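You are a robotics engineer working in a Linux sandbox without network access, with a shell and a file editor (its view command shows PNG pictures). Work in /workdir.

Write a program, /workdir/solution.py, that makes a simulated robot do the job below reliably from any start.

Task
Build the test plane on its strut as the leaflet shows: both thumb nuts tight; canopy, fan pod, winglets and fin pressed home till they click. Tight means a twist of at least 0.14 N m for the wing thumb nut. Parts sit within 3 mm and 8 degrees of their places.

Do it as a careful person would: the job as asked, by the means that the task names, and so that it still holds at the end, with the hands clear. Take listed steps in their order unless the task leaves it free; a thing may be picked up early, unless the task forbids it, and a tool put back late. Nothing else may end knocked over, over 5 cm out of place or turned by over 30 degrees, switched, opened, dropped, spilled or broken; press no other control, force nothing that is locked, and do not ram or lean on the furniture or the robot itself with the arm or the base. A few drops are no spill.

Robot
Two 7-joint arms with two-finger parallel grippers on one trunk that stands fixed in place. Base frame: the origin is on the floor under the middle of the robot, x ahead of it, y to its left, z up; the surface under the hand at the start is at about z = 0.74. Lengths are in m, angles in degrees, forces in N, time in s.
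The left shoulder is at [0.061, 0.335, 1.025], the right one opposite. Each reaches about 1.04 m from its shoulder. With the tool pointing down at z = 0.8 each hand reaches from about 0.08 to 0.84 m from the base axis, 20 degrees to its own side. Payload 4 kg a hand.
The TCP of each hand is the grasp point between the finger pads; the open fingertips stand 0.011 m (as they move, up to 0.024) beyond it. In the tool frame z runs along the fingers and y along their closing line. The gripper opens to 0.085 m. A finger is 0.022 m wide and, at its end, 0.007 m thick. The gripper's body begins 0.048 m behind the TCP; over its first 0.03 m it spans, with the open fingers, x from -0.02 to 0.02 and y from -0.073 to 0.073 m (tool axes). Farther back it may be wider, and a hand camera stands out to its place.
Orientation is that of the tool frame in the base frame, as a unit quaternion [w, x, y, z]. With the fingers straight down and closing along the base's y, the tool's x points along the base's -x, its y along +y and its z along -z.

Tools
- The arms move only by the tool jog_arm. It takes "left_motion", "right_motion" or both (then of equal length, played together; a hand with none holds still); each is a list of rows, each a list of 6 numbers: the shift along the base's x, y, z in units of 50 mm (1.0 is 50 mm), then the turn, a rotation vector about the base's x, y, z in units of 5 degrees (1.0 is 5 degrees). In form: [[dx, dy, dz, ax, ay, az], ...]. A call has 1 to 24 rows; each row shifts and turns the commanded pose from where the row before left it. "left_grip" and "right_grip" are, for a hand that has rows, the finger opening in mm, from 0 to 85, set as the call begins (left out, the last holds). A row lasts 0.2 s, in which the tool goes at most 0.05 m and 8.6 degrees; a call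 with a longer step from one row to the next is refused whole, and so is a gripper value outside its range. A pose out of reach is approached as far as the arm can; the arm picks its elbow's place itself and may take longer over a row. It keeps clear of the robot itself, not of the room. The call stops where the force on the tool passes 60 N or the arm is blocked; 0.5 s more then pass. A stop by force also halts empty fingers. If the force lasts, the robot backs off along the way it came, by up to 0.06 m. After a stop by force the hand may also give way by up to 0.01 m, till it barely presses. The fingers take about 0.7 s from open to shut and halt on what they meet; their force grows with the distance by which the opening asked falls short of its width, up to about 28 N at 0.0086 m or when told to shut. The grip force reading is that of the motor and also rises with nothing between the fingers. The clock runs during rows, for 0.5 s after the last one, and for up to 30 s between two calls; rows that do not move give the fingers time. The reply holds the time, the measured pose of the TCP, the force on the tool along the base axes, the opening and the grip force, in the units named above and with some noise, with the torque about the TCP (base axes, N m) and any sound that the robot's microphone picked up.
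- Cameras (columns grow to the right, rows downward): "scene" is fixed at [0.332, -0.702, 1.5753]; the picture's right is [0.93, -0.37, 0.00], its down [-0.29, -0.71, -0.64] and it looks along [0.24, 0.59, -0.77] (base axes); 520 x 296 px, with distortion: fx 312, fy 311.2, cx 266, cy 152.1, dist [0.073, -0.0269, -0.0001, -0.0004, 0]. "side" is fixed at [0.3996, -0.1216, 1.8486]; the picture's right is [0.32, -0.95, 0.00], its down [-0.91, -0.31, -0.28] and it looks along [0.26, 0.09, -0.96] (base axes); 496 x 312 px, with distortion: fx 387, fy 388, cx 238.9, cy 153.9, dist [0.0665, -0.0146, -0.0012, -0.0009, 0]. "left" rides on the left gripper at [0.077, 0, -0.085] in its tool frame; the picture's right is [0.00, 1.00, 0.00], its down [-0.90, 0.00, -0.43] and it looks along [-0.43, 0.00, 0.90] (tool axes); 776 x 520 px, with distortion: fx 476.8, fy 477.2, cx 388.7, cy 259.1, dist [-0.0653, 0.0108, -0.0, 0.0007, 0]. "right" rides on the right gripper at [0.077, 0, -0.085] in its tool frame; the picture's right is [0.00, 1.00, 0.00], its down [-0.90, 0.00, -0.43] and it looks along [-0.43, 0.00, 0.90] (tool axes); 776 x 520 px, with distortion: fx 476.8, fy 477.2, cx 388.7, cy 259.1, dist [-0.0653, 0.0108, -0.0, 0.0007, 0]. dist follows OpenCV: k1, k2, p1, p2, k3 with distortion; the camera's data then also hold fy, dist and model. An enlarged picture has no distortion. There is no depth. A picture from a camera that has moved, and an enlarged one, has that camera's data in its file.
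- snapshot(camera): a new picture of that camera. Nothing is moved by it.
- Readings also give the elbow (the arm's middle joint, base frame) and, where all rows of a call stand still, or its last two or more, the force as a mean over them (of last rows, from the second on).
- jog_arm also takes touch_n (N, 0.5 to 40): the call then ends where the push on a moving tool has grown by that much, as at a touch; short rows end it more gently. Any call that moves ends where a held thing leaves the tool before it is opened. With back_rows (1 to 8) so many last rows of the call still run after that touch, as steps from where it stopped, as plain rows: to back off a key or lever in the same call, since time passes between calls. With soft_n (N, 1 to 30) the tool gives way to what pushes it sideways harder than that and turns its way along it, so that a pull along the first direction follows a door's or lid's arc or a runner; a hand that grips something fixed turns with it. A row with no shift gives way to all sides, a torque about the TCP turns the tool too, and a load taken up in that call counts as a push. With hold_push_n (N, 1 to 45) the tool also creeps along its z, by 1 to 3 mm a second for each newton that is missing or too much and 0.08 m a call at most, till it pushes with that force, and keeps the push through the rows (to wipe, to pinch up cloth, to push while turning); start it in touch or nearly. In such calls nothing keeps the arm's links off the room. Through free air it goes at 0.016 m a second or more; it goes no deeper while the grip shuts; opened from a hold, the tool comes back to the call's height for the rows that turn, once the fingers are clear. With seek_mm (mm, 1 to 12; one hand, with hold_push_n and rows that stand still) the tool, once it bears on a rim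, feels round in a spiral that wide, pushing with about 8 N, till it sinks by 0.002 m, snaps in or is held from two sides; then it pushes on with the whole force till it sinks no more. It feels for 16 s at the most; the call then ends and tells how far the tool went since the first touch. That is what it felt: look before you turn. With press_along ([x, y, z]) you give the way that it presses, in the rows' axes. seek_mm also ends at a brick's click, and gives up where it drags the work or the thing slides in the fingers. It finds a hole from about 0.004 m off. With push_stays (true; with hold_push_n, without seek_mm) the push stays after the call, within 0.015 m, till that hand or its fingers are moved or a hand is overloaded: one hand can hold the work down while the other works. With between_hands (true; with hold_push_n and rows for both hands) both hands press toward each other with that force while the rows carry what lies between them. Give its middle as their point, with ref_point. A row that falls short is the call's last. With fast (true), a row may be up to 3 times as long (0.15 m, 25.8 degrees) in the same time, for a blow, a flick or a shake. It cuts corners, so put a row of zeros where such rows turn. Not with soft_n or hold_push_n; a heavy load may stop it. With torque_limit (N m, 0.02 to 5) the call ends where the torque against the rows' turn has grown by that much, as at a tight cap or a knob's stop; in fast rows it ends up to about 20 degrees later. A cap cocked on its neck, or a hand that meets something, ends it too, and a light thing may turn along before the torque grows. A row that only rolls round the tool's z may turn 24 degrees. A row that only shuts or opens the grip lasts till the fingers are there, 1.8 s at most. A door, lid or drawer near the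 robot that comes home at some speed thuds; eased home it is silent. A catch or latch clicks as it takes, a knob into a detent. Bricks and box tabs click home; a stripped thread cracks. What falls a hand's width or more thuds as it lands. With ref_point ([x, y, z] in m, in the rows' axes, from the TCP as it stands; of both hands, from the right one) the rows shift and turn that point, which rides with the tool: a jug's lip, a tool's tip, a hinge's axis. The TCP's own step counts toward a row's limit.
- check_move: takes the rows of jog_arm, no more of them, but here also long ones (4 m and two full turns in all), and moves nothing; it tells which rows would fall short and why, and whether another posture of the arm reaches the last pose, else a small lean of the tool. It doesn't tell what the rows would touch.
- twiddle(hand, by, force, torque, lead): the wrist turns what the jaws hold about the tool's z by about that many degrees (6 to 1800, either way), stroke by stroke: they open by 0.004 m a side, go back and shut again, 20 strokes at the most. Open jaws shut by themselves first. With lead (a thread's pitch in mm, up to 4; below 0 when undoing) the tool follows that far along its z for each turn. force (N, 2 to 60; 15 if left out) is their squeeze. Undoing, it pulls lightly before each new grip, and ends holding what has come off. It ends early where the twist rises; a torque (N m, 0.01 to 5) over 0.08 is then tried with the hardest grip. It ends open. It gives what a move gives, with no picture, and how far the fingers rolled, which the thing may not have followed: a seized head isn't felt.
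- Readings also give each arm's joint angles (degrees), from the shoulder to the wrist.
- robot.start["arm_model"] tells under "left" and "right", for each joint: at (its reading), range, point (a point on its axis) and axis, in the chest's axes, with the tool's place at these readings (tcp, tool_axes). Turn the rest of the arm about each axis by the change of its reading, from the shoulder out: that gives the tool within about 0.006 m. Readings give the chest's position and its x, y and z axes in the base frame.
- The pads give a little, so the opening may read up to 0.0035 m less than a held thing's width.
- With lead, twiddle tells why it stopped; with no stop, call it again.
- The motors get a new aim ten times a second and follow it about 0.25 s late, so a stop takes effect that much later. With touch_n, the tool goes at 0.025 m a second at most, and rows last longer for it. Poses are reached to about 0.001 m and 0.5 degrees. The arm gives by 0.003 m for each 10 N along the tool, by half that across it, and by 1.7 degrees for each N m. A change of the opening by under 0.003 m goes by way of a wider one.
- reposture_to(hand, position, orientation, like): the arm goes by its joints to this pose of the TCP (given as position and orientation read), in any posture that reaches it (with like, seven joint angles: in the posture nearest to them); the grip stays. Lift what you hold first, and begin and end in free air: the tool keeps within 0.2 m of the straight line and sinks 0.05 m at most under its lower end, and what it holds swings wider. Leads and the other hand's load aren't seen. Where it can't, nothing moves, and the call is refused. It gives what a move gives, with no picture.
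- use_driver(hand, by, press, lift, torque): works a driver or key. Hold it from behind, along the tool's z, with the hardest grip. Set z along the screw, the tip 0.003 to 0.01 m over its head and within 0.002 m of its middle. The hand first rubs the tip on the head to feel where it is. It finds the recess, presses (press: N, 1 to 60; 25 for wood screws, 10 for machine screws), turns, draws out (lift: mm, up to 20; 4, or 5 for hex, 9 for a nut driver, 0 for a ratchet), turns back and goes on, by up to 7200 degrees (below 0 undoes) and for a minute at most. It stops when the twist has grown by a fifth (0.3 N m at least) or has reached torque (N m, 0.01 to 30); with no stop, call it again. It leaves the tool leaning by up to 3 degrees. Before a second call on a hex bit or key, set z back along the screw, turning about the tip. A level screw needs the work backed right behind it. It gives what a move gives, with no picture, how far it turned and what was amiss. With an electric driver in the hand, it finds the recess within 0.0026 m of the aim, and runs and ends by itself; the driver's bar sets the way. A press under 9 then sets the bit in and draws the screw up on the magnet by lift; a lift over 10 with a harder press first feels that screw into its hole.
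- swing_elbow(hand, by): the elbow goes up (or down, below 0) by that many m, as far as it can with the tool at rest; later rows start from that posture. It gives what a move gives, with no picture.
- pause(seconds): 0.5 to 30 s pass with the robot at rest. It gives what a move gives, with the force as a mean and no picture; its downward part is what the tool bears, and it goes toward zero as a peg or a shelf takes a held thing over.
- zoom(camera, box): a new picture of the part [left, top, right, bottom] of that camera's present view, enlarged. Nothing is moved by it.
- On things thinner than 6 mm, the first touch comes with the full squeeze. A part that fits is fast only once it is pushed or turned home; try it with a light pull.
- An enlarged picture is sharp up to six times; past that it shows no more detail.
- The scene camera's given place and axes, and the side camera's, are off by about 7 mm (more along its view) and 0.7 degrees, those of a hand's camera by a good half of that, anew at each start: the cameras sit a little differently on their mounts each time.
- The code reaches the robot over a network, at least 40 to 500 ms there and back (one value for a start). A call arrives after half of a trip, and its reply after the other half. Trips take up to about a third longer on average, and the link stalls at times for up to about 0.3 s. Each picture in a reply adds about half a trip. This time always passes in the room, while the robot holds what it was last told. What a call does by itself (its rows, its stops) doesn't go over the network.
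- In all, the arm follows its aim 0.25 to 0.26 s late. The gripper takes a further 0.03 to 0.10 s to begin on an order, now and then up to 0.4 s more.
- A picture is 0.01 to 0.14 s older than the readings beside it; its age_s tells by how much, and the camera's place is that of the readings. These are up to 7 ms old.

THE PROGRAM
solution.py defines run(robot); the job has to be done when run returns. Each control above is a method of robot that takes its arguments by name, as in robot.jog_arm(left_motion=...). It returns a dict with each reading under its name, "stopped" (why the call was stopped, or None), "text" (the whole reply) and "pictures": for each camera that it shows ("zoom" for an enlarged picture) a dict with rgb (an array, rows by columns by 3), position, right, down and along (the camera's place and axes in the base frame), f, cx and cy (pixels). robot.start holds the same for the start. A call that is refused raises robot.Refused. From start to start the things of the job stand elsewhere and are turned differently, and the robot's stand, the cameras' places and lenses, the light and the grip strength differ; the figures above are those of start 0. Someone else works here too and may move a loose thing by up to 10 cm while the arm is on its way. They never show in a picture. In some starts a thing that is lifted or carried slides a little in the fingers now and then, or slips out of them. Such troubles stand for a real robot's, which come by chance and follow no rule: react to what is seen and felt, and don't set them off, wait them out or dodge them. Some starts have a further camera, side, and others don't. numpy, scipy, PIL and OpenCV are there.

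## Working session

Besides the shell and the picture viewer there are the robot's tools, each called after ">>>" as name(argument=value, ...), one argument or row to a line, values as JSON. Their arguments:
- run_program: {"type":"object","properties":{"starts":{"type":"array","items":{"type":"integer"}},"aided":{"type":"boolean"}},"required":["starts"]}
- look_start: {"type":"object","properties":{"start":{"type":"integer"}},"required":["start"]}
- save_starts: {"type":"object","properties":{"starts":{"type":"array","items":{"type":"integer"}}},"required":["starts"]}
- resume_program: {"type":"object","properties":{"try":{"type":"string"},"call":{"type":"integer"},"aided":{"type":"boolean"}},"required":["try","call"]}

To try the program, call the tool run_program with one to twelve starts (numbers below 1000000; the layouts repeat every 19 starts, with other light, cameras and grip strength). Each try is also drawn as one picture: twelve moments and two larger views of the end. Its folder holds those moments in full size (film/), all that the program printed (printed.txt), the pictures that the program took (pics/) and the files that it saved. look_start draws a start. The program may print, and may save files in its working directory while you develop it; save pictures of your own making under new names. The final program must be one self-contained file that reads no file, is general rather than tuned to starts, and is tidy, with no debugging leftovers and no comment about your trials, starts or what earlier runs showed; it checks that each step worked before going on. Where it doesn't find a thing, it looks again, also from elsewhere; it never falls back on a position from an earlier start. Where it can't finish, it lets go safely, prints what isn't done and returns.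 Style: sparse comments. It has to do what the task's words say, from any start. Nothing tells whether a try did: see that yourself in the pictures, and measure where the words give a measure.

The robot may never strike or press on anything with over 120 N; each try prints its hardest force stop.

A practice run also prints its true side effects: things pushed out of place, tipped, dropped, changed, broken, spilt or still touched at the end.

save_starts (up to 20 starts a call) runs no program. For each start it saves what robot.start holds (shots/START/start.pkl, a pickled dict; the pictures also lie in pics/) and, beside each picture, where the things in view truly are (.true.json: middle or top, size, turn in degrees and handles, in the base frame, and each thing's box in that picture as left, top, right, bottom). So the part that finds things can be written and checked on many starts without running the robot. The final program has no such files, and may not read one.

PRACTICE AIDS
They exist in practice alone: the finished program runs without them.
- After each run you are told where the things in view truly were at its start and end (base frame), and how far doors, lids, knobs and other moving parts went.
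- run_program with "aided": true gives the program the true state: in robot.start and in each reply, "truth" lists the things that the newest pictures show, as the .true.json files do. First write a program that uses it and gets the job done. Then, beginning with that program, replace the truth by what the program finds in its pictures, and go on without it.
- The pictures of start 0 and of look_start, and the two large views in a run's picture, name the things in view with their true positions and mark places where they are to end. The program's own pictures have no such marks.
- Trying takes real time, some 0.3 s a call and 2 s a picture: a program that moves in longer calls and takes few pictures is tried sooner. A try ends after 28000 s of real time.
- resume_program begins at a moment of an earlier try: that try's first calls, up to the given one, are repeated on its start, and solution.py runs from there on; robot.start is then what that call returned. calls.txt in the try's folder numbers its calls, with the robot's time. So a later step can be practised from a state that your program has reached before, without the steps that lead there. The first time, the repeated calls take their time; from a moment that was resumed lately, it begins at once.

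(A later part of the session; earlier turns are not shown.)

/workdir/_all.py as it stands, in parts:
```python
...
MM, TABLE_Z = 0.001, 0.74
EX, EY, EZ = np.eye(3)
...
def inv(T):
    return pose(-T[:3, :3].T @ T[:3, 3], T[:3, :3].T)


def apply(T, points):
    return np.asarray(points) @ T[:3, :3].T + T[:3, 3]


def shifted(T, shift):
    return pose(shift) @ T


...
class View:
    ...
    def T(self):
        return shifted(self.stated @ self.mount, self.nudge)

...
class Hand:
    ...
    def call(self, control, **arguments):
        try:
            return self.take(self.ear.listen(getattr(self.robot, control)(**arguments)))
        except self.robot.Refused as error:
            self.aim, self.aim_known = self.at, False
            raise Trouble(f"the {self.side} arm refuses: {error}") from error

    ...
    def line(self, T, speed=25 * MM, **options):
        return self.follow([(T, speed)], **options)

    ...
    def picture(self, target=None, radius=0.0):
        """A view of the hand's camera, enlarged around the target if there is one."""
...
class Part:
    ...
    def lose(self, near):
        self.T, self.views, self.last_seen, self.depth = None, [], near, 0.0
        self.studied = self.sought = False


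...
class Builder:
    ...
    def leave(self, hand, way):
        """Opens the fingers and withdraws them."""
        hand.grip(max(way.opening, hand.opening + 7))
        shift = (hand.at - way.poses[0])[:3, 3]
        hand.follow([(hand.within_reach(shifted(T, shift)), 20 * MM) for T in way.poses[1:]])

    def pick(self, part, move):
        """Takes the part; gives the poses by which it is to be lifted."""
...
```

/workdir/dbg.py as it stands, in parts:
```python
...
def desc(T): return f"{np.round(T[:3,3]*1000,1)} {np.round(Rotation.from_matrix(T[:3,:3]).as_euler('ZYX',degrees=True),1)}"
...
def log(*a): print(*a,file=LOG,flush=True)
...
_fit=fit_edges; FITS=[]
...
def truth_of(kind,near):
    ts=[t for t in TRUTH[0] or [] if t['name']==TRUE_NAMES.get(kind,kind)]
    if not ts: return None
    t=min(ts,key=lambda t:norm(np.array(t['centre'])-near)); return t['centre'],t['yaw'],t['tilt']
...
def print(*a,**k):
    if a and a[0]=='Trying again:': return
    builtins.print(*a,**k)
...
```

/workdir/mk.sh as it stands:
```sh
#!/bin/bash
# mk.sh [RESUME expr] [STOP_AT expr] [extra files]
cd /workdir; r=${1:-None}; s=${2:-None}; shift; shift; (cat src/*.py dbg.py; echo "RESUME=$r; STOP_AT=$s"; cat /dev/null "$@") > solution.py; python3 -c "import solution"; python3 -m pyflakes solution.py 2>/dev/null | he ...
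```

```bash
cd /workdir && for s in 78 59 65 27; do echo "--- $s"; grep -n '!!\|== \|sightings' runs/039_start$s/log.txt | cut -c1-200; done
```

```text
--- 78
77:== DRAG tailplane left [666.5 772.5 751.6] [116.4 -33.5  -0. ] to [612.9 727.5 751.6] [116.4 -33.5  -0. ] tool [727.1 818.5 767.1] [ -43.4  -14.5 -153.4]
88:  sightings tailplane 2 0 [[627.0, 733.0, 748.0]] true ([0.624, 0.733, 0.742], -65.0, 0)
98:  sightings tailplane 2 2 [[623.0, 731.0, 740.0]] true ([0.624, 0.733, 0.742], -65.0, 0)
100:== FOUND tailplane [623.7 733.3 742.9] up [-0. -0.  1.] tilt 0 score 0.89 alike 0.95 5.2s true ([0.624, 0.733, 0.742], -65.0, 0)
113:== MOVE thumb nut left relay w20 sqTrue tilt 15/15 cost 0.5 from [661.8 314.5 740. ] [ 0. -0.  0.] to [440. 220. 740.] [0. 0. 0.]
135:== MOVE tailplane left mount w40 sqTrue tilt 0/0 cost 0.0 from [623.6 733.  740.3] [115.3  -0.   -0. ] to [626.2 259.6 819.7] [90.4 -0.  -0. ]
165:== SITS tailplane [1.1 1.6 0.3] [ 0.  0. -0.] ([0.625, 0.261, 0.822], -90.0, 0)
166:== DONE tailplane
--- 59
76:== DRAG tailplane left [666.8 771.9 751.4] [116.5 -33.2  -0.1] to [616.8 685.3 751.4] [116.5 -33.2  -0.1] tool [720.2 827.  766.3] [180.  30. 180.]
88:  sightings tailplane 2 0 [[663.0, 721.0, 748.0]] true ([0.661, 0.722, 0.742], -53.0, 0)
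97:  sightings tailplane 2 2 [[661.0, 719.0, 737.0]] true ([0.661, 0.722, 0.742], -53.0, 0)
99:== FOUND tailplane [661.  721.2 742.8] up [ 0. -0.  1.] tilt 0 score 0.91 alike 0.95 5.4s true ([0.661, 0.722, 0.742], -53.0, 0)
112:== MOVE thumb nut left relay w20 sqTrue tilt 15/15 cost 0.5 from [661.7 313.6 740. ] [-0. -0.  0.] to [440. 220. 740.] [0. 0. 0.]
135:== MOVE tailplane left mount w40 sqTrue tilt 0/0 cost 0.2 from [661.1 721.1 740.6] [127.  -0.  -0.] to [625.9 258.8 819.7] [90.3  0.  -0. ]
151:   hold tailplane !! SLID [-0.4  0.4  0.8] [-0.   0.  -0.8] true ([-0.2, -0.3, 0.4], 0, 0)
164:== SITS tailplane [1.  1.6 0.1] [ 0.2 -0.1 -0.2] ([0.625, 0.26, 0.822], -90.0, 0)
165:== DONE tailplane
--- 65
74:== DRAG tailplane left [573.8 365.1 748.6] [ 82.4 -22.9  -0.1] to [479.8 399.3 748.6] [ 82.4 -22.9  -0.1] tool [655.  334.6 765.9] [  0.   0. 180.]
85:  sightings tailplane 2 0 [[480.0, 375.0, 748.0]] true ([0.477, 0.377, 0.742], -90.0, 0)
95:  sightings tailplane 2 2 [[477.0, 375.0, 741.0]] true ([0.477, 0.377, 0.742], -90.0, 0)
97:== FOUND tailplane [476.7 376.5 742.9] up [ 0. -0.  1.] tilt 0 score 0.98 alike 0.95 4.8s true ([0.477, 0.377, 0.742], -90.0, 0)
112:== MOVE tailplane left mount w40 sqTrue tilt 5/5 cost 0.5 from [476.9 376.5 740.6] [89.7 -0.  -0. ] to [ 625.4 -140.6  819.8] [90.1  0.   0. ]
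139:== SITS tailplane [ 0.1 -0.2  0.8] [ 0.2  0.1 -0. ] ([0.625, -0.14, 0.822], -90.0, 0)
140:== DONE tailplane
--- 27
74:== DRAG tailplane left [573.7 365.  748.9] [ 82.3 -22.9   0. ] to [479.7 399.2 748.9] [ 82.3 -22.9   0. ] tool [655.  334.5 765.9] [  0.   0. 180.]
85:  sightings tailplane 2 0 [[483.0, 385.0, 748.0]] true ([0.48, 0.387, 0.742], -98.0, 0)
95:  sightings tailplane 2 2 [[480.0, 385.0, 741.0]] true ([0.48, 0.387, 0.742], -98.0, 0)
97:== FOUND tailplane [480.4 386.8 743.1] up [0. 0. 1.] tilt 0 score 0.97 alike 0.96 4.8s true ([0.48, 0.387, 0.742], -98.0, 0)
112:== MOVE tailplane left mount w40 sqTrue tilt 10/10 cost 0.5 from [480.5 386.7 741.2] [82.  0.  0.] to [ 625.  -140.9  819.7] [90.1  0.   0. ]
124:!! TROUBLE a part slipped out of the fingers
125:!! step a part slipped out of the fingers
131:  sightings tailplane 2 0 [[507.0, -42.0, 748.0]] true ([0.502, -0.048, 0.742], 113.0, 0)
143:  sightings tailplane 2 2 [[501.0, -47.0, 739.0]] true ([0.502, -0.048, 0.742], 113.0, 0)
145:== FOUND tailplane [501.5 -48.1 742.8] up [-0.  0.  1.] tilt 0 score 0.93 alike 0.96 5.3s true ([0.502, -0.048, 0.742], 113.0, 0)
158:== MOVE tailplane left mount w40 sqTrue tilt 10/10 cost 0.5 from [501.6 -48.1 740.6] [-66.9   0.    0. ] to [ 625.  -140.9  819.7] [90.1  0.   0. ]
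173:!! TROUBLE a part slipped out of the fingers
174:!! step a part slipped out of the fingers
197:!! NOT SITS tailplane False ([0.48, -0.06, 0.749], 32.0, 6)
198:!! NOT DONE tailplane
202:  sightings tailplane 2 0 [[482.0, -63.0, 748.0]] true ([0.48, -0.06, 0.749], 32.0, 6)
213:  sightings tailplane 2 2 [[482.0, -59.0, 735.0]] true ([0.48, -0.06, 0.749], 32.0, 6)
215:== FOUND tailplane [480.1 -60.3 749. ] up [0.   0.1  0.99] tilt 6 score 0.86 alike 0.96 5.1s true ([0.48, -0.06, 0.749], 32.0, 6)
228:== MOVE tailplane right mount w40 sqTrue tilt 1/5 cost 0.4 from [480.3 -60.4 747.1] [-147.9    0.4    5.9] to [ 625.  -140.9  819.7] [90.1  0.   0. ]
242:!! TROUBLE a part slipped out of the fingers
243:!! step a part slipped out of the fingers
268:!! NOT SITS tailplane False ([0.803, -0.162, 0.742], 90.0, 0)
269:!! NOT DONE tailplane
273:  sightings tailplane 2 0 [[755.0, -158.0, 748.0]] true ([0.803, -0.162, 0.742], 90.0, 0)
283:  sightings tailplane 2 2 [[802.0, -160.0, 741.0]] true ([0.803, -0.162, 0.742], 90.0, 0)
285:== FOUND tailplane [ 803.1 -161.8  742.8] up [0. 0. 1.] tilt 0 score 0.92 alike 0.96 5.7s true ([0.803, -0.162, 0.742], 90.0, 0)
297:== MOVE tailplane right relay w40 sqTrue tilt 5/5 cost 1.6 from [ 802.9 -162.   740.6] [-90.2   0.    0. ] to [ 400. -280.  740.] [0. 0. 0.]
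323:== MOVE tailplane right mount w40 sqTrue tilt 10/10 cost 0.4 from [ 400.4 -280.8  740.2] [-0.3 -0.  -0. ] to [ 625.  -140.9  819.7] [90.1  0.   0. ]
352:== SITS tailplane [0.8 0.8 0.7] [0.  0.  0.2] ([0.625, -0.14, 0.822], -90.0, 0)
353:== DONE tailplane
```

```bash
cd /workdir && sed -n '112,125p;158,174p;228,243p;297,350p' runs/039_start27/log.txt | cut -c1-230; grep -c 'slipped out' runs/03[5-9]*/log.txt | grep -v ':0' | tr '\n' ' '
```

```text
== MOVE tailplane left mount w40 sqTrue tilt 10/10 cost 0.5 from [480.5 386.7 741.2] [82.  0.  0.] to [ 625.  -140.9  819.7] [90.1  0.   0. ]
#76 t185 jog_ l motion=15 grip=54.0 -> [467.2 387.3 970.2] tilt10 F [-1.0, -0.4, 0.0] w54.3 J [14. 25.]
#77 t187 jog_ l motion=6 -> [466.3 387.2 833.4] tilt10 F [1.0, 0.2, -0.3] w54.3 J [10. 36.]
#78 picture v078 zoom
   fit check tailplane score 0.94 n928 moved [-0.   0.1  0.2] [0.1 0.  0. ]
   fit check tailplane score 0.93 n928 moved [0.  0.  1.3] [ 0.  0. -0.]
   alike 0.94 4579
#79 t191 jog_ l touch_n=4 motion=9 -> [477.9 386.8 767.8] tilt10 F [-0.4, -0.8, 0.1] w54.3 J [ 4. 39.]
#80 t192 jog_ l touch_n=4 motion=2 -> [479.1 385.6 762.3] tilt10 F [0.5, -0.1, 0.8] w54.3 J [ 3. 39.]
#81 t193 jog_ l motion=1 -> [478.4 387.  763.5] tilt10 F [-0.1, 0.3, 0.0] w54.3 J [ 3. 39.]
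#82 t195 jog_ l motion=3 grip=0.0 -> [478.9 387.1 764. ] tilt10 F [-0.3, -0.9, 1.7] w40.0 J [ 2. 40.]
#83 t199 jog_ l motion=20 -> [564.5  37.9 972.2] tilt10 F [-1.0, -0.8, -0.8] w0.0 J [ 12. -27.] heard: thud stopped in row 18 (left hand): the held thing left the tool; 
!! TROUBLE a part slipped out of the fingers
!! step a part slipped out of the fingers
== MOVE tailplane left mount w40 sqTrue tilt 10/10 cost 0.5 from [501.6 -48.1 740.6] [-66.9   0.    0. ] to [ 625.  -140.9  819.7] [90.1  0.   0. ]
#106 t253 jog_ r motion=18 -> [ 299.  -331.9 1052.7] tilt0 F [0.4, 0.2, -0.4] w85.3 J [19. -4.]
#107 t255 repo r  -> [ 299.4 -330.1 1054.2] tilt0 F [-0.2, 0.8, 0.4] w85.3 J [0. 0.]
#108 t258 jog_ l motion=10 grip=54.0 -> [514.7 -45.3 970.7] tilt10 F [0.3, -0.4, -0.1] w54.2 J [ -1. -58.]
#109 t259 jog_ l motion=6 -> [515.9 -43.7 834.1] tilt10 F [-0.2, -1.0, 0.0] w54.2 J [ -1. -55.]
#110 picture v110 zoom
   fit check tailplane score 0.95 n950 moved [ 0.  -0.   0.1] [-0.  0. -0.]
   fit check tailplane score 0.95 n950 moved [-0.   0.   0.6] [ 0.  0. -0.]
   alike 0.95 4198
#111 t263 jog_ l touch_n=4 motion=9 -> [504.7 -47.  767.9] tilt10 F [-0.3, -0.3, 0.4] w54.2 J [ -2. -54.]
#112 t264 jog_ l touch_n=4 motion=2 -> [504.2 -46.9 763.7] tilt10 F [0.1, -0.2, 1.0] w54.2 J [ -2. -54.]
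#113 t266 jog_ l motion=3 grip=0.0 -> [504.5 -47.  764.1] tilt10 F [-0.3, 0.2, 2.3] w40.0 J [ -2. -54.]
#114 t272 jog_ l motion=24 -> [566.5 -94.  969.7] tilt10 F [0.1, 0.5, 0.2] w40.0 J [-7. 60.]
#115 t275 jog_ l motion=10 -> [ 606.1 -125.7  969.5] tilt10 F [-0.5, -0.3, -0.3] w40.0 J [-16. 134.]
#116 t276 jog_ l motion=5 -> [ 620.9 -139.   912.4] tilt11 F [-0.2, 0.6, 4.4] w4.3 J [-16. 132.] stopped in row 5 (left hand): the held thing left the tool; 
!! TROUBLE a part slipped out of the fingers
!! step a part slipped out of the fingers
== MOVE tailplane right mount w40 sqTrue tilt 1/5 cost 0.4 from [480.3 -60.4 747.1] [-147.9    0.4    5.9] to [ 625.  -140.9  819.7] [90.1  0.   0. ]
#148 t366 jog_ r motion=15 grip=54.0 -> [476.6 -58.1 969.7] tilt1 F [0.4, -0.6, -0.5] w54.6 J [-32.  73.]
#149 t368 repo r  -> [477.6 -58.8 969.8] tilt1 F [0.2, 0.1, -1.1] w54.6 J [-2. 88.]
#150 t370 jog_ r motion=6 -> [477.4 -58.3 841. ] tilt1 F [-0.5, 0.1, 0.0] w54.6 J [-1. 87.]
#151 picture v151 zoom
   fit check tailplane score 0.85 n928 moved [ 0. -0. -0.] [0. 0. 0.]
   alike 0.95 4455
#152 t374 jog_ r touch_n=4 motion=9 -> [479.  -59.6 776.4] tilt1 F [-0.4, -0.7, -0.1] w54.2 J [-1. 87.]
#153 t376 jog_ r touch_n=4 motion=2 -> [477.8 -59.2 771.7] tilt1 F [0.3, -0.2, -0.4] w54.2 J [-1. 87.]
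#154 t376 jog_ r motion=1 -> [479.2 -59.6 770.9] tilt1 F [0.2, 0.3, -0.1] w54.4 J [-1. 87.]
#155 t378 jog_ r motion=3 grip=0.0 -> [478.5 -58.9 771.4] tilt1 F [0.3, -0.1, -0.5] w39.7 J [-1. 86.]
#156 t383 jog_ r motion=24 -> [ 623.2 -140.2  969. ] tilt5 F [0.2, 1.1, -0.9] w39.7 J [28. -7.]
#157 t385 repo r  -> [ 623.3 -141.2  970.1] tilt5 F [-0.7, 0.5, 0.1] w39.7 J [ -0. -20.]
#158 t387 jog_ r motion=5 -> [ 624.3 -140.6  909.2] tilt4 F [0.2, -0.7, -2.4] w0.0 J [  0. -20.] stopped in row 4 (right hand): the held thing left the tool; 
!! TROUBLE a part slipped out of the fingers
!! step a part slipped out of the fingers
== MOVE tailplane right relay w40 sqTrue tilt 5/5 cost 1.6 from [ 802.9 -162.   740.6] [-90.2   0.    0. ] to [ 400. -280.  740.] [0. 0. 0.]
#188 t458 jog_ r motion=15 grip=54.0 -> [ 735.6 -170.   969.8] tilt5 F [0.9, 0.2, 0.4] w54.2 J [  5. -13.]
#189 t460 jog_ r motion=6 -> [ 770.2 -162.7  833.9] tilt5 F [0.8, 0.2, 0.9] w54.2 J [  5. -12.]
#190 picture v190 zoom
   fit check tailplane score 0.89 n908 moved [0.1 0.1 0.1] [ 0.1 -0.  -0. ]
   fit check tailplane score 0.89 n908 moved [-0.   0.   0.6] [0. 0. 0.]
   alike 0.95 4885
#191 t464 jog_ r touch_n=4 motion=9 -> [ 775.7 -162.2  767.6] tilt5 F [0.4, -0.3, -1.0] w54.2 J [  5. -12.]
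#192 t465 jog_ r touch_n=4 motion=2 -> [ 777.6 -162.8  763.6] tilt5 F [0.3, -0.3, -0.2] w54.2 J [  5. -12.]
#193 t466 jog_ r motion=1 -> [ 776.4 -162.6  763.2] tilt5 F [0.0, -0.8, 0.6] w54.2 J [  5. -12.]
#194 t467 jog_ r motion=1 -> [ 776.9 -161.6  762. ] tilt5 F [0.3, 0.7, 0.4] w54.2 J [  5. -12.]
#195 t468 jog_ r motion=1 -> [ 776.8 -161.6  763.4] tilt5 F [-0.2, -0.7, -0.2] w54.2 J [  5. -12.]
#196 t469 jog_ r motion=3 grip=0.0 -> [ 777.3 -161.7  764.1] tilt5 F [-0.1, -0.8, 2.5] w40.0 J [  5. -13.]
#197 t474 jog_ r motion=20 -> [ 398.7 -305.9  970. ] tilt5 F [-0.9, -0.6, 0.4] w40.0 J [-16.  90.]
#198 t476 jog_ r motion=8 -> [ 399.5 -308.   782.9] tilt5 F [0.8, 0.8, 0.5] w40.0 J [-12.  86.]
#199 picture v199 zoom
   hold tailplane  [ 0.8  0.  -0.1] [-0.   0.1  0.1] true ([0.8, 0.4, 0.6], 0, 0)
#200 t478 jog_ r touch_n=2 motion=3 -> [ 398.7 -306.5  768.4] tilt5 F [0.0, 0.4, -0.1] w40.0 J [-11.  85.]
#201 t480 jog_ r touch_n=1.5 motion=7 -> [ 399.  -306.6  764.3] tilt5 F [-1.3, 0.8, 0.8] w40.0 J [-11.  85.] stopped in row 6 (right hand): TOUCH; 
#202 t481 jog_ r motion=1 grip=54.0 -> [ 399.  -306.6  764.3] tilt5 F [0.7, 0.4, 0.2] w54.2 J [-11.  85.]
#203 t482 jog_ r motion=6 -> [ 397.  -313.6  833.3] tilt5 F [-0.3, 0.9, 0.6] w54.2 J [-15.  87.]
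#204 picture v204 zoom
   fit check tailplane score 0.97 n230 moved [ 0.4 -0.5  1.2] [ 0.2 -0.9 -0.2]
   fit check tailplane score 0.92 n230 moved [ 0.1 -0.2  0.2] [-0.  -0.  -0.1]
   alike 0.95 4889
-- state 204
== MOVE tailplane right mount w40 sqTrue tilt 10/10 cost 0.4 from [ 400.4 -280.8  740.2] [-0.3 -0.  -0. ] to [ 625.  -140.9  819.7] [90.1  0.   0. ]
#205 t489 jog_ r motion=24 grip=54.0 -> [ 399.2 -296.6  969.3] tilt8 F [0.5, 0.0, -0.5] w54.2 J [  3. -60.]
#206 t490 jog_ r motion=3 grip=54.0 -> [ 399.4 -294.   969.8] tilt10 F [0.1, 0.6, 0.6] w54.2 J [  6. -79.]
#207 t492 jog_ r motion=6 -> [ 397.5 -294.1  836. ] tilt10 F [0.0, 0.4, 1.0] w54.2 J [  3. -69.]
#208 picture v208 zoom
   fit check tailplane score 0.95 n502 moved [-0.  -0.1  0.4] [ 0.1 -1.   0.1]
   fit check tailplane score 0.95 n502 moved [0.  0.1 0.3] [ 0. -0.  0.]
   alike 0.96 4292
#209 t496 jog_ r touch_n=4 motion=9 -> [ 399.5 -284.2  766.4] tilt10 F [0.2, -0.4, 0.3] w54.2 J [ -2. -63.]
#210 t497 jog_ r touch_n=4 motion=2 -> [ 399.7 -283.2  761.8] tilt10 F [0.6, -1.0, 0.9] w54.6 J [ -2. -64.]
#211 t498 jog_ r motion=1 -> [ 400.  -282.2  761.9] tilt10 F [0.1, -0.9, 0.3] w54.6 J [ -2. -64.]
#212 t499 jog_ r motion=1 -> [ 399.3 -283.   763.2] tilt10 F [0.3, -0.8, -0.7] w54.6 J [ -2. -64.]
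#213 t500 jog_ r motion=3 grip=0.0 -> [ 399.3 -282.7  764.1] tilt10 F [-0.4, 0.5, 3.0] w40.1 J [ -2. -64.]
#214 t505 jog_ r motion=20 -> [ 625.5 -142.2  970.3] tilt10 F [-0.2, 0.9, -0.4] w40.1 J [ -9. -20.]
#215 t506 jog_ r motion=5 -> [ 626.6 -140.9  871.2] tilt10 F [-0.1, 0.4, -0.4] w40.1 J [ -9. -20.]
#216 picture v216 zoom
   hold tailplane  [-0.8 -0.1 -0. ] [ 0.  -0.4 -0.1] true ([-0.4, 0.1, 0.7], 0, 0)
   fit aligned joined score 0.71 n82 moved [ 0.6 -0.7 -0. ] [ 0. -0.  0.]
#217 t508 jog_ r touch_n=8 motion=2 -> [ 628.  -140.3  853.3] tilt10 F [0.1, -0.8, 1.0] w40.1 J [ -8. -20.]
#218 t510 jog_ r touch_n=4 motion=6 -> [ 627.3 -139.5  844.2] tilt10 F [1.0, 0.0, 0.4] w40.1 J [ -8. -20.] stopped in row 5 (right hand): TOUCH; 
#219 t511 jog_ r motion=1 grip=48.0 -> [ 627.2 -139.5  844.2] tilt10 F [-0.2, 0.4, 0.2] w48.3 J [ -8. -20.]
#220 t513 jog_ r motion=6 -> [ 637.1 -137.8  913.9] tilt10 F [0.2, -0.6, 0.0] w48.3 J [ -8. -19.]
#221 picture v221 zoom
   fit aligned joined score 0.80 n72 moved [ 0.3 -0.4 -0. ] [0. 0. 0.]
   fit in_place tailplane score 0.96 n291 moved [0.8 0.8 0.7] [0.2 0.  0. ]
   fit in_place tailplane score 0.94 n295 moved [ 0.8  0.6 -1.8] [-0.1 -0.1  0.1]
   fit in_place tailplane score 0.79 n301 moved [ 0.6 -0.2 -3.3] [-1.   0.4 -0.1]
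   fit in_place tailplane score 0.33 n272 moved [ 0.1 -0.3 -0.3] [ 0.3 -0.1  0.6]
runs/035_start65/log.txt:4 runs/036_start59/log.txt:4 runs/036_start65/log.txt:2 runs/036_start67/log.txt:4 runs/037_start65/log.txt:4 runs/037_start68/log.txt:2 runs/038_start78/log.txt:4 runs/038_start79/log.txt:2 runs/038_start80/log.txt:2 runs/039_start27/log.txt:6 
```

```bash
cd /workdir && cat > t4.py <<'E'
import glob,re,collections
tot=collections.Counter(); drops=collections.Counter(); slid=collections.Counter()
for f in sorted(glob.glob('runs/03[2-9]_*/log.txt')+glob.glob('runs/02*/log.txt')):
    kind=None; ev=[]; n=0
    for l in open(f):
        m=re.match(r'== MOVE (.*?) (left|right) (\w+) w(\d+)',l)
        if m: kind=m[1]; tot[kind]+=1; n+=1
        if l.startswith('!! TROUBLE a part slipped'): drops[kind]+=1; ev.append('DROP '+str(kind))
        m=re.match(r'   hold (.*?) (!! SLID)? ?\[(.*?)\].*true \(\[(.*?)\]',l)
        if m:
            z=float(m[4].split(',')[2])
            if abs(z)>2: slid[kind]+=1; ev.append(f'{kind} {z}')
    if ev: print(f.split('/')[1],n,ev)
print(tot,drops,slid,sep='\n')
E
python3 t4.py
```

```text
020_start3 2 ['DROP thumb nut']
024_start21 0 ['DROP None']
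025_start22 35 ['servo 2.5']
025_start28 44 ['DROP servo', 'canopy 2.7', 'DROP thumb nut', 'winglet 11.5']
028_start44 19 ['DROP battery']
032_start49 16 ['receiver 4.8']
033_start52 18 ['nose weight 3.0', 'DROP thumb nut', 'winglet 4.8', 'winglet 4.5']
033_start53 7 ['receiver 3.4', 'DROP servo']
033_start55 16 ['winglet -3.0']
034_start52 20 ['battery 3.6', 'DROP servo']
034_start53 18 ['tailplane 2.7']
035_start57 18 ['receiver 2.9', 'tailplane 2.5']
035_start61 19 ['wing 3.0']
035_start65 20 ['battery 6.0', 'DROP receiver', 'DROP servo', 'tailplane 2.6']
036_start59 23 ['DROP battery', 'DROP canopy', 'fan pod -2.4']
036_start65 1 ['DROP nose weight']
036_start67 9 ['DROP tailplane', 'DROP tailplane']
037_start65 21 ['DROP tailplane', 'DROP wing', 'wing 7.4', 'fin 4.2']
037_start68 18 ['DROP canopy', 'winglet 4.6']
037_start69 16 ['battery 2.7', 'battery 3.8']
037_start71 17 ['wing 3.1', 'winglet 5.6']
038_start78 22 ['DROP tailplane', 'DROP thumb nut', 'winglet 19.5']
038_start79 18 ['DROP thumb nut']
038_start80 19 ['DROP tailplane']
039_start27 5 ['DROP tailplane', 'DROP tailplane', 'DROP tailplane']
Counter({'servo': 117, 'thumb nut': 108, 'winglet': 87, 'tailplane': 74, 'fan pod': 54, 'battery': 53, 'receiver': 52, 'canopy': 51, 'nose weight': 50, 'aerial': 44, 'wing': 41, 'fin': 35})
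Counter({'tailplane': 8, 'thumb nut': 5, 'servo': 4, 'battery': 2, 'canopy': 2, None: 1, 'receiver': 1, 'nose weight': 1, 'wing': 1})
Counter({'winglet': 7, 'battery': 4, 'receiver': 3, 'tailplane': 3, 'wing': 3, 'servo': 1, 'canopy': 1, 'nose weight': 1, 'fan pod': 1, 'fin': 1})
```

```bash
cd /workdir && for r in 036_start67 037_start65 038_start78 038_start80; do echo "--- $r"; awk '/== MOVE tailplane/{p=1} /== MOVE/&&!/tailplane/{p=0} p' runs/$r/log.txt | grep -B6 -A14 'TROUBLE a part slipped' | grep '^#.*grip=0\|left the tool\|sightings\|^#.*w40\|^#.*w39' | cut -c1-200; done; ls runs/039_start27 | grep -v '^v\|state'; head -c 1500 runs/039_start27/calls.txt
```

```text
--- 036_start67
#192 t425 jog_ l motion=3 grip=0.0 -> [554.  470.6 764.1] tilt10 F [-0.2, -0.6, 3.2] w39.9 J [1. 2.]
#193 t430 jog_ l motion=22 -> [595.    8.1 969. ] tilt10 F [-1.4, -3.4, -0.8] w0.1 J [ -2. -40.] heard: thud, thud stopped in row 21 (left hand): the held thing left the tool; 
  sightings tailplane 2 0 [[714.0, -85.0, 748.0]] true ([0.717, -0.087, 0.742], 173.0, 180)
#219 t499 jog_ r motion=3 grip=0.0 -> [715.5 -87.3 762.6] tilt0 F [0.8, 0.3, 0.5] w40.2 J [   3. -116.]
#220 t503 jog_ r motion=21 -> [ 666.  -111.9  969. ] tilt0 F [0.5, 1.3, 0.6] w0.0 J [ -3. -86.] heard: thud stopped in row 14 (right hand): the held thing left the tool; 
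--- 037_start65
#205 t407 jog_ l motion=3 grip=0.0 -> [602.2 349.2 762.8] tilt0 F [1.0, 0.1, 0.2] w40.2 J [15. 34.]
#206 t409 jog_ l motion=19 -> [605.7 349.1 906. ] tilt1 F [0.3, 0.2, 4.1] w0.0 J [16. 31.] stopped in row 8 (left hand): the held thing left the tool; 
  sightings tailplane 2 0 [] true ([0.574, 0.36, 0.742], -109.0, 0)
  sightings tailplane 2 2 [[573.0, 358.0, 738.0]] true ([0.574, 0.36, 0.742], -109.0, 0)
--- 038_start78
#240 t523 jog_ l motion=3 grip=0.0 -> [644.  748.7 765.3] tilt25 F [0.6, -0.4, 1.7] w39.2 J [-8. 23.]
#241 t528 jog_ l motion=24 -> [443.9 213.2 970.1] tilt25 F [0.7, 0.0, 0.8] w39.2 J [-54.  92.]
#242 t530 jog_ l motion=2 -> [416.  146.7 971.8] tilt25 F [0.0, 0.1, 0.7] w39.2 J [-57.  94.]
#243 t533 repo l  -> [415.2 146.2 970.1] tilt25 F [-0.2, 1.1, -0.7] w39.2 J [ -0. 122.]
#244 t536 jog_ l motion=8 -> [415.3 146.8 789.9] tilt25 F [-1.0, 0.7, -0.3] w0.0 J [ -3. 136.] stopped in row 8 (left hand): the held thing left the tool; 
  sightings tailplane 2 0 [[412.0, 99.0, 748.0]] true ([0.411, 0.095, 0.742], 143.0, 180)
--- 038_start80
#232 t445 jog_ r motion=3 grip=0.0 -> [380.5 -80.9 762.5] tilt0 F [-0.7, -0.6, 0.6] w40.0 J [ -1. 141.]
#233 t449 jog_ r motion=24 -> [ 459.1 -148.4  969.2] tilt0 F [0.4, -1.1, -1.0] w0.0 J [ 14. 104.] heard: thud stopped in row 17 (right hand): the held thing left the tool; 
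  sightings tailplane 4 0 [[496.0, 56.0, 748.0]] true ([0.499, 0.048, 0.76], -32.0, 90)
calls.txt
film
film.png
fits.pk
ident065.pk
ident097.pk
ident137.pk
ident180.pk
log.txt
pics
printed.txt
solution.py
1 8.6 s reposture_to
2 8.7 s snapshot
3 17.5 s reposture_to
4 17.6 s snapshot
5 21.1 s jog_arm
6 22.9 s jog_arm
7 23.1 s snapshot
8 25.6 s jog_arm
9 25.8 s snapshot
10 27.9 s jog_arm
11 28.1 s snapshot
12 32.0 s jog_arm
13 32.1 s snapshot
14 35.1 s jog_arm
15 36.5 s jog_arm
16 36.7 s snapshot
17 40.2 s jog_arm
18 40.4 s snapshot
19 43.5 s jog_arm
20 45.7 s reposture_to
21 47.1 s jog_arm
22 47.3 s snapshot
23 53.4 s jog_arm
24 55.6 s reposture_to
25 58.7 s jog_arm
26 58.9 s snapshot
27 61.0 s jog_arm
28 61.2 s snapshot
29 66.7 s jog_arm
30 68.6 s reposture_to
31 68.8 s snapshot
32 71.5 s jog_arm
33 73.1 s jog_arm
34 73.3 s snapshot
35 76.8 s jog_arm
36 78.9 s reposture_to
37 79.0 s snapshot
38 82.0 s jog_arm
39 83.4 s jog_arm
40 83.6 s snapshot
41 99.1 s jog_arm
42 100.6 s jog_arm
43 100.7 s zoom
44 106.4 s jog_arm
45 107.5 s jog_arm
46 109.7 s reposture_to
47 111.2 s jog_arm
48 111.3 s zoom
49 116.3 s jog_arm
50 118.3 s reposture_to
51 120.2 s jog_arm
52 123.8 s jog_arm
53 129.3 s jog_arm
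54 133.0 s jog_arm
55 135.0 s jog_arm
56 136.3 s jog_arm
57 136.4 s snapshot
58 141.1 s jog_arm
59 142.6 s jog_arm
60 142.7 s zoom
61 148.6 s jog_arm
62 149.6 s jog_arm
63 151.4 s reposture_to
64 152.9 s jog_arm
65 153.0 s zoom
66 164.1 s jog_arm
67 165.0 s jog_arm
68 167.5 s reposture_to
69 169.1 s jog_arm
70 169.3 s zoom
71 174.8 s jog_arm
72 175.9 s jog_arm
73 178.4 s reposture_to
74 180.1 s jog_arm
75 180.2 s zoom
76 184.7 s jog_arm
77 186.6 s jog_arm
78 186.7 s zoom
79 190.7 s jog_arm
8
```

```bash
cd /workdir && cat > creep.py <<'E'
def next_task(self):
    place=self.scene.places[6]
    return self.step,place
Builder.next_task=next_task
_shift2=Builder.shift; ROUNDS=[0]
def shift(self,part,place,move):
    if part.kind!='tailplane': return _shift2(self,part,place,move)
    hand=move.hand; ask=[0,36,0,36][ROUNDS[0]]; ROUNDS[0]+=1
    jog=hand.jog
    hand.jog=lambda rows,grip=None,**o: jog(rows,ask if grip==0 else grip,**o)
    try: way_out=self.pick(part,move)
    finally: del hand.jog
    start=part.T; hold=inv(hand.at)@part.T
    hand.line(shifted(hand.aim,0.02*EZ),10*MM)
    for k in range(6):
        v=hand.picture(apply(hand.at@hold,part.shape.middle),0.08)
        f=_fit([v],part.shape,hand.at@hold,[1e-3,1e-3,2e-3,0.03,0.05,0.02],[3,2,1.5,1,0.7,0.5]); d=inv(hand.at@hold)@f.T
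        builtins.print(ask,f"t{TT[0]:.0f} w{hand.opening:.1f}",hand.reply[hand.side+'_grasp_force'],f'{f.score:.2f}',desc(d),truth_of('tailplane',f.T[:3,3]))
        if hand.opening<37: break
        hand.call('pause',seconds=5)
    hand.line(shifted(hand.aim,-0.02*EZ),5*MM,touch_n=2); self.leave(hand,move.pick[0]); part.lose(part.centre)
    if ROUNDS[0]==4: raise SystemExit
Builder.shift=shift
E
./mk.sh None None creep.py
```

```text
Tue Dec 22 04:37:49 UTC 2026
```

>>> run_program(
  starts=[27,67],
  aided=true,
)

```text
start 27: the program ran to its end; ended at 561 s after 234 calls; force stops 0; side effects: none; picture: runs/040_start27/film.png
truly, at the start (base frame, m): nose weight middle [0.861, -0.191, 0.751], turned 38.0 degrees; flight battery middle [0.444, -0.424, 0.755], turned 86.0 degrees; receiver middle [0.546, -0.383, 0.755], turned 43.0 degrees; tail servo middle [0.453, -0.11, 0.755], turned -81.0 degrees; tail servo middle [0.645, -0.42, 0.755], turned 66.0 degrees; main wing middle [0.718, 0.181, 0.76], turned 1.0 degrees; tailplane middle [0.574, 0.364, 0.75], turned -98.0 degrees; aerial middle [0.715, -0.235, 0.776], turned -90.0 degrees; canopy middle [0.451, 0.16, 0.752], turned 180.0 degrees; fan pod middle [0.398, -0.126, 0.763], turned -107.0 degrees; tail fin middle [0.585, -0.237, 0.779], turned -90.0 degrees; wing thumb nut middle [0.505, -0.122, 0.746], turned 107.0 degrees; wing thumb nut middle [0.485, 0.095, 0.746], turned 96.0 degrees; winglet middle [0.63, -0.239, 0.77], turned -90.0 degrees; winglet middle [0.673, -0.239, 0.77], turned -90.0 degrees
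truly, at the end (base frame, m): nose weight middle [0.861, -0.191, 0.751], turned 38.0 degrees; flight battery middle [0.444, -0.424, 0.755], turned 86.0 degrees; receiver middle [0.546, -0.383, 0.755], turned 43.0 degrees; tail servo middle [0.453, -0.11, 0.755], turned -81.0 degrees; tail servo middle [0.645, -0.42, 0.755], turned 66.0 degrees; main wing middle [0.718, 0.181, 0.76], turned 1.0 degrees; tailplane middle [0.477, 0.389, 0.742], turned -99.0 degrees; aerial middle [0.715, -0.235, 0.776], turned -90.0 degrees; canopy middle [0.451, 0.16, 0.752], turned 180.0 degrees; fan pod middle [0.398, -0.126, 0.763], turned -107.0 degrees; tail fin middle [0.585, -0.237, 0.779], turned -90.0 degrees; wing thumb nut middle [0.505, -0.122, 0.746], turned 107.0 degrees; wing thumb nut middle [0.485, 0.095, 0.746], turned 96.0 degrees; winglet middle [0.63, -0.239, 0.77], turned -90.0 degrees; winglet middle [0.673, -0.239, 0.77], turned -90.0 degrees
0 t200 w40.1 19.7 0.98 [-0.1 -0.5  0.8] [ 0.   0.2 -0.1] ([0.479, 0.389, 0.762], -99.0, 0)
0 t205 w40.1 20.2 0.98 [-0.1 -0.6  0.7] [ 0.1  0.2 -0.1] ([0.479, 0.389, 0.762], -99.0, 0)
0 t211 w40.1 20.1 0.98 [-0.1 -0.6  0.7] [ 0.1  0.3 -0.1] ([0.479, 0.389, 0.762], -99.0, 0)
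0 t217 w40.1 19.5 0.98 [-0.1 -0.6  0.7] [ 0.1  0.2 -0.1] ([0.479, 0.389, 0.762], -99.0, 0)
0 t223 w40.1 19.6 0.98 [-0.1 -0.6  0.7] [ 0.1  0.2 -0. ] ([0.479, 0.389, 0.762], -99.0, 0)
0 t229 w40.1 20.1 0.98 [-0.1 -0.6  0.7] [ 0.1  0.2 -0.1] ([0.479, 0.389, 0.762], -99.0, 0)
36 t305 w39.9 10.2 0.98 [0.6 0.3 0.6] [-0.1  0.3 -0.2] ([0.478, 0.389, 0.762], -99.0, 0)
36 t311 w39.9 9.3 0.98 [0.8 0.3 0.7] [ 0.   0.2 -0.2] ([0.477, 0.389, 0.762], -99.0, 0)
36 t317 w39.9 9.5 0.98 [0.8 0.3 0.7] [ 0.   0.2 -0.2] ([0.477, 0.389, 0.762], -99.0, 0)
36 t323 w39.9 9.9 0.98 [0.8 0.3 0.7] [ 0.   0.2 -0.1] ([0.477, 0.389, 0.762], -99.0, 0)
36 t329 w39.9 9.8 0.98 [0.8 0.3 0.7] [ 0.   0.2 -0.1] ([0.477, 0.389, 0.762], -99.0, 0)
36 t335 w39.9 10.0 0.98 [0.8 0.3 0.7] [ 0.   0.2 -0.2] ([0.477, 0.389, 0.762], -99.0, 0)
0 t411 w40.0 20.1 0.98 [-0.2 -0.   1.1] [ 0.1  0.2 -0.1] ([0.479, 0.389, 0.762], -99.0, 0)
0 t417 w40.0 20.1 0.98 [-0.2 -0.   1.2] [ 0.1  0.2 -0.1] ([0.478, 0.389, 0.761], -99.0, 0)
0 t423 w40.0 19.8 0.98 [-0.2 -0.   1.2] [ 0.1  0.1 -0.1] ([0.478, 0.389, 0.761], -99.0, 0)
0 t429 w40.0 19.6 0.98 [-0.2 -0.   1.2] [ 0.1  0.2 -0.1] ([0.478, 0.389, 0.761], -99.0, 0)
0 t435 w40.0 20.2 0.98 [-0.2 -0.1  1.2] [ 0.1  0.2 -0.1] ([0.478, 0.389, 0.761], -99.0, 0)
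0 t441 w40.0 20.4 0.98 [-0.2 -0.1  1.2] [ 0.1  0.2 -0.1] ([0.478, 0.389, 0.761], -99.0, 0)
36 t520 w40.3 10.2 0.98 [-0.1  0.6  0.8] [ 0.2  0.2 -0.1] ([0.478, 0.388, 0.763], -99.0, 0)
36 t526 w40.3 9.5 0.98 [-0.3  0.7  0.8] [ 0.   0.2 -0.1] ([0.478, 0.388, 0.762], -99.0, 0)
36 t532 w40.3 9.1 0.98 [-0.3  0.6  0.8] [ 0.   0.2 -0.1] ([0.478, 0.388, 0.762], -99.0, 0)
36 t538 w40.3 10.0 0.97 [-0.3  0.7  0.8] [ 0.   0.2 -0.1] ([0.478, 0.388, 0.762], -99.0, 0)
36 t544 w40.3 9.9 0.98 [-0.3  0.6  0.8] [ 0.   0.2 -0.1] ([0.478, 0.388, 0.762], -99.0, 0)
36 t550 w40.3 9.5 0.98 [-0.3  0.7  0.8] [ 0.   0.2 -0.1] ([0.478, 0.388, 0.762], -99.0, 0)
stopped on purpose
sim time 560.7 calls 234 pictures 65 cpu 54

start 67: the program ran to its end; ended at 458 s after 183 calls; force stops 0; side effects: none; picture: runs/040_start67/film.png
truly, at the start (base frame, m): nose weight middle [0.718, -0.301, 0.751], turned -71.0 degrees; flight battery middle [0.384, -0.16, 0.755], turned -47.0 degrees; receiver middle [0.745, -0.365, 0.755], turned 5.0 degrees; tail servo middle [0.759, -0.108, 0.755], turned 36.0 degrees; tail servo middle [0.376, -0.299, 0.755], turned -105.0 degrees; main wing middle [0.67, 0.201, 0.752], turned 130.0 degrees; tailplane middle [0.511, 0.409, 0.742], turned -67.0 degrees; aerial middle [0.715, -0.235, 0.776], turned -90.0 degrees; canopy middle [0.387, 0.165, 0.752], turned 107.0 degrees; fan pod middle [0.557, -0.079, 0.763], turned 139.0 degrees; tail fin middle [0.585, -0.237, 0.779], turned -90.0 degrees; wing thumb nut middle [0.649, -0.169, 0.746], turned -138.0 degrees; wing thumb nut middle [0.798, -0.305, 0.746], turned 34.0 degrees; winglet middle [0.63, -0.238, 0.77], turned -90.0 degrees; winglet middle [0.673, -0.238, 0.77], turned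 -90.0 degrees
truly, at the end (base frame, m): nose weight middle [0.718, -0.301, 0.751], turned -71.0 degrees; flight battery middle [0.384, -0.16, 0.755], turned -47.0 degrees; receiver middle [0.745, -0.365, 0.755], turned 5.0 degrees; tail servo middle [0.759, -0.108, 0.755], turned 36.0 degrees; tail servo middle [0.376, -0.299, 0.755], turned -105.0 degrees; main wing middle [0.67, 0.201, 0.752], turned 130.0 degrees; tailplane middle [0.513, 0.405, 0.742], turned -65.0 degrees; canopy middle [0.387, 0.165, 0.752], turned 107.0 degrees; fan pod middle [0.557, -0.079, 0.763], turned 139.0 degrees; tail fin middle [0.585, -0.237, 0.779], turned -90.0 degrees; wing thumb nut middle [0.649, -0.169, 0.746], turned -138.0 degrees; wing thumb nut middle [0.798, -0.305, 0.746], turned 34.0 degrees; winglet middle [0.63, -0.238, 0.77], turned -90.0 degrees; winglet middle [0.673, -0.238, 0.77], turned -90.0 degrees
0 t144 w40.1 41.9 0.97 [-1.9 -0.1  0.4] [ 0.5  0.2 -0.2] ([0.511, 0.407, 0.762], -66.0, 0)
0 t150 w40.1 42.3 0.97 [-2.  -0.1  0.5] [ 0.5  0.2 -0.3] ([0.511, 0.407, 0.762], -66.0, 0)
0 t156 w40.1 42.4 0.96 [-2.  -0.1  0.4] [ 0.5  0.2 -0.2] ([0.511, 0.407, 0.762], -66.0, 0)
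0 t163 w40.1 42.4 0.96 [-2.  -0.1  0.5] [ 0.4  0.2 -0.3] ([0.511, 0.407, 0.762], -66.0, 0)
0 t169 w40.1 42.6 0.97 [-2.  -0.1  0.5] [ 0.4  0.3 -0.2] ([0.511, 0.407, 0.762], -66.0, 0)
0 t175 w40.1 42.7 0.97 [-2.  -0.1  0.5] [ 0.4  0.3 -0.3] ([0.511, 0.407, 0.762], -66.0, 0)
36 t234 w40.0 14.8 0.97 [-1.3  0.1  0.5] [-0.   0.1 -0.1] ([0.511, 0.408, 0.762], -66.0, 0)
36 t241 w40.0 14.7 0.97 [-1.3 -0.   0.7] [-0.   0.2 -0.2] ([0.511, 0.408, 0.762], -66.0, 0)
36 t247 w40.0 14.5 0.98 [-1.3 -0.   0.7] [-0.   0.2 -0.2] ([0.511, 0.408, 0.762], -66.0, 0)
36 t253 w40.0 14.9 0.97 [-1.3 -0.   0.7] [-0.   0.2 -0.2] ([0.511, 0.408, 0.762], -66.0, 0)
36 t259 w40.0 14.6 0.97 [-1.3 -0.   0.7] [-0.   0.3 -0.2] ([0.511, 0.408, 0.762], -66.0, 0)
36 t266 w40.0 14.4 0.97 [-1.3 -0.   0.7] [-0.   0.2 -0.2] ([0.511, 0.408, 0.762], -66.0, 0)
0 t325 w40.1 42.0 0.97 [-1.  -0.6  0.7] [ 0.7  0.2 -0.1] ([0.511, 0.407, 0.762], -65.0, 0)
0 t331 w40.1 42.7 0.97 [-1.  -0.7  0.8] [ 0.6  0.2 -0.2] ([0.511, 0.407, 0.762], -65.0, 0)
0 t337 w40.1 42.3 0.96 [-1.  -0.7  0.8] [ 0.6  0.2 -0.2] ([0.511, 0.407, 0.762], -65.0, 0)
0 t343 w40.1 42.4 0.96 [-1.  -0.7  0.8] [ 0.6  0.2 -0.2] ([0.511, 0.407, 0.762], -65.0, 0)
0 t349 w40.1 42.3 0.97 [-1.  -0.7  0.8] [ 0.6  0.2 -0.2] ([0.511, 0.407, 0.762], -65.0, 0)
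0 t355 w40.1 42.3 0.96 [-1.  -0.7  0.8] [ 0.6  0.2 -0.2] ([0.511, 0.407, 0.762], -65.0, 0)
36 t415 w40.1 14.5 0.97 [-1.4  0.4  0.4] [-0.   0.2 -0.1] ([0.511, 0.406, 0.762], -65.0, 0)
36 t422 w40.1 14.5 0.97 [-1.5  0.2  0.6] [-0.   0.2 -0.1] ([0.511, 0.405, 0.762], -65.0, 0)
36 t428 w40.1 14.3 0.98 [-1.5  0.2  0.7] [-0.   0.2 -0.1] ([0.511, 0.405, 0.762], -65.0, 0)
36 t434 w40.1 14.3 0.97 [-1.5  0.2  0.6] [-0.   0.2 -0.1] ([0.511, 0.405, 0.762], -65.0, 0)
36 t440 w40.1 14.0 0.97 [-1.5  0.2  0.7] [-0.   0.2 -0.1] ([0.511, 0.405, 0.762], -65.0, 0)
36 t446 w40.1 14.6 0.98 [-1.5  0.3  0.7] [-0.   0.2 -0.1] ([0.511, 0.405, 0.762], -65.0, 0)
stopped on purpose
sim time 457.9 calls 183 pictures 57 cpu 44
```

```bash
cd /workdir && ./mk.sh None None && (bash allplan.sh > allplan.txt 2>&1 &) ; cat allplan.sh
```

```text
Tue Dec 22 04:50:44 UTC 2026
python3 -c "import dev"
timeout 560 python3 sim_plan.py 0,1,2,3,4,5,6,7,8 > /tmp/a.txt 2>&1 &
timeout 560 python3 sim_plan.py 9,10,11,12,13,14,15,16,17,18 > /tmp/b.txt 2>&1; wait; cat /tmp/a.txt /tmp/b.txt
```

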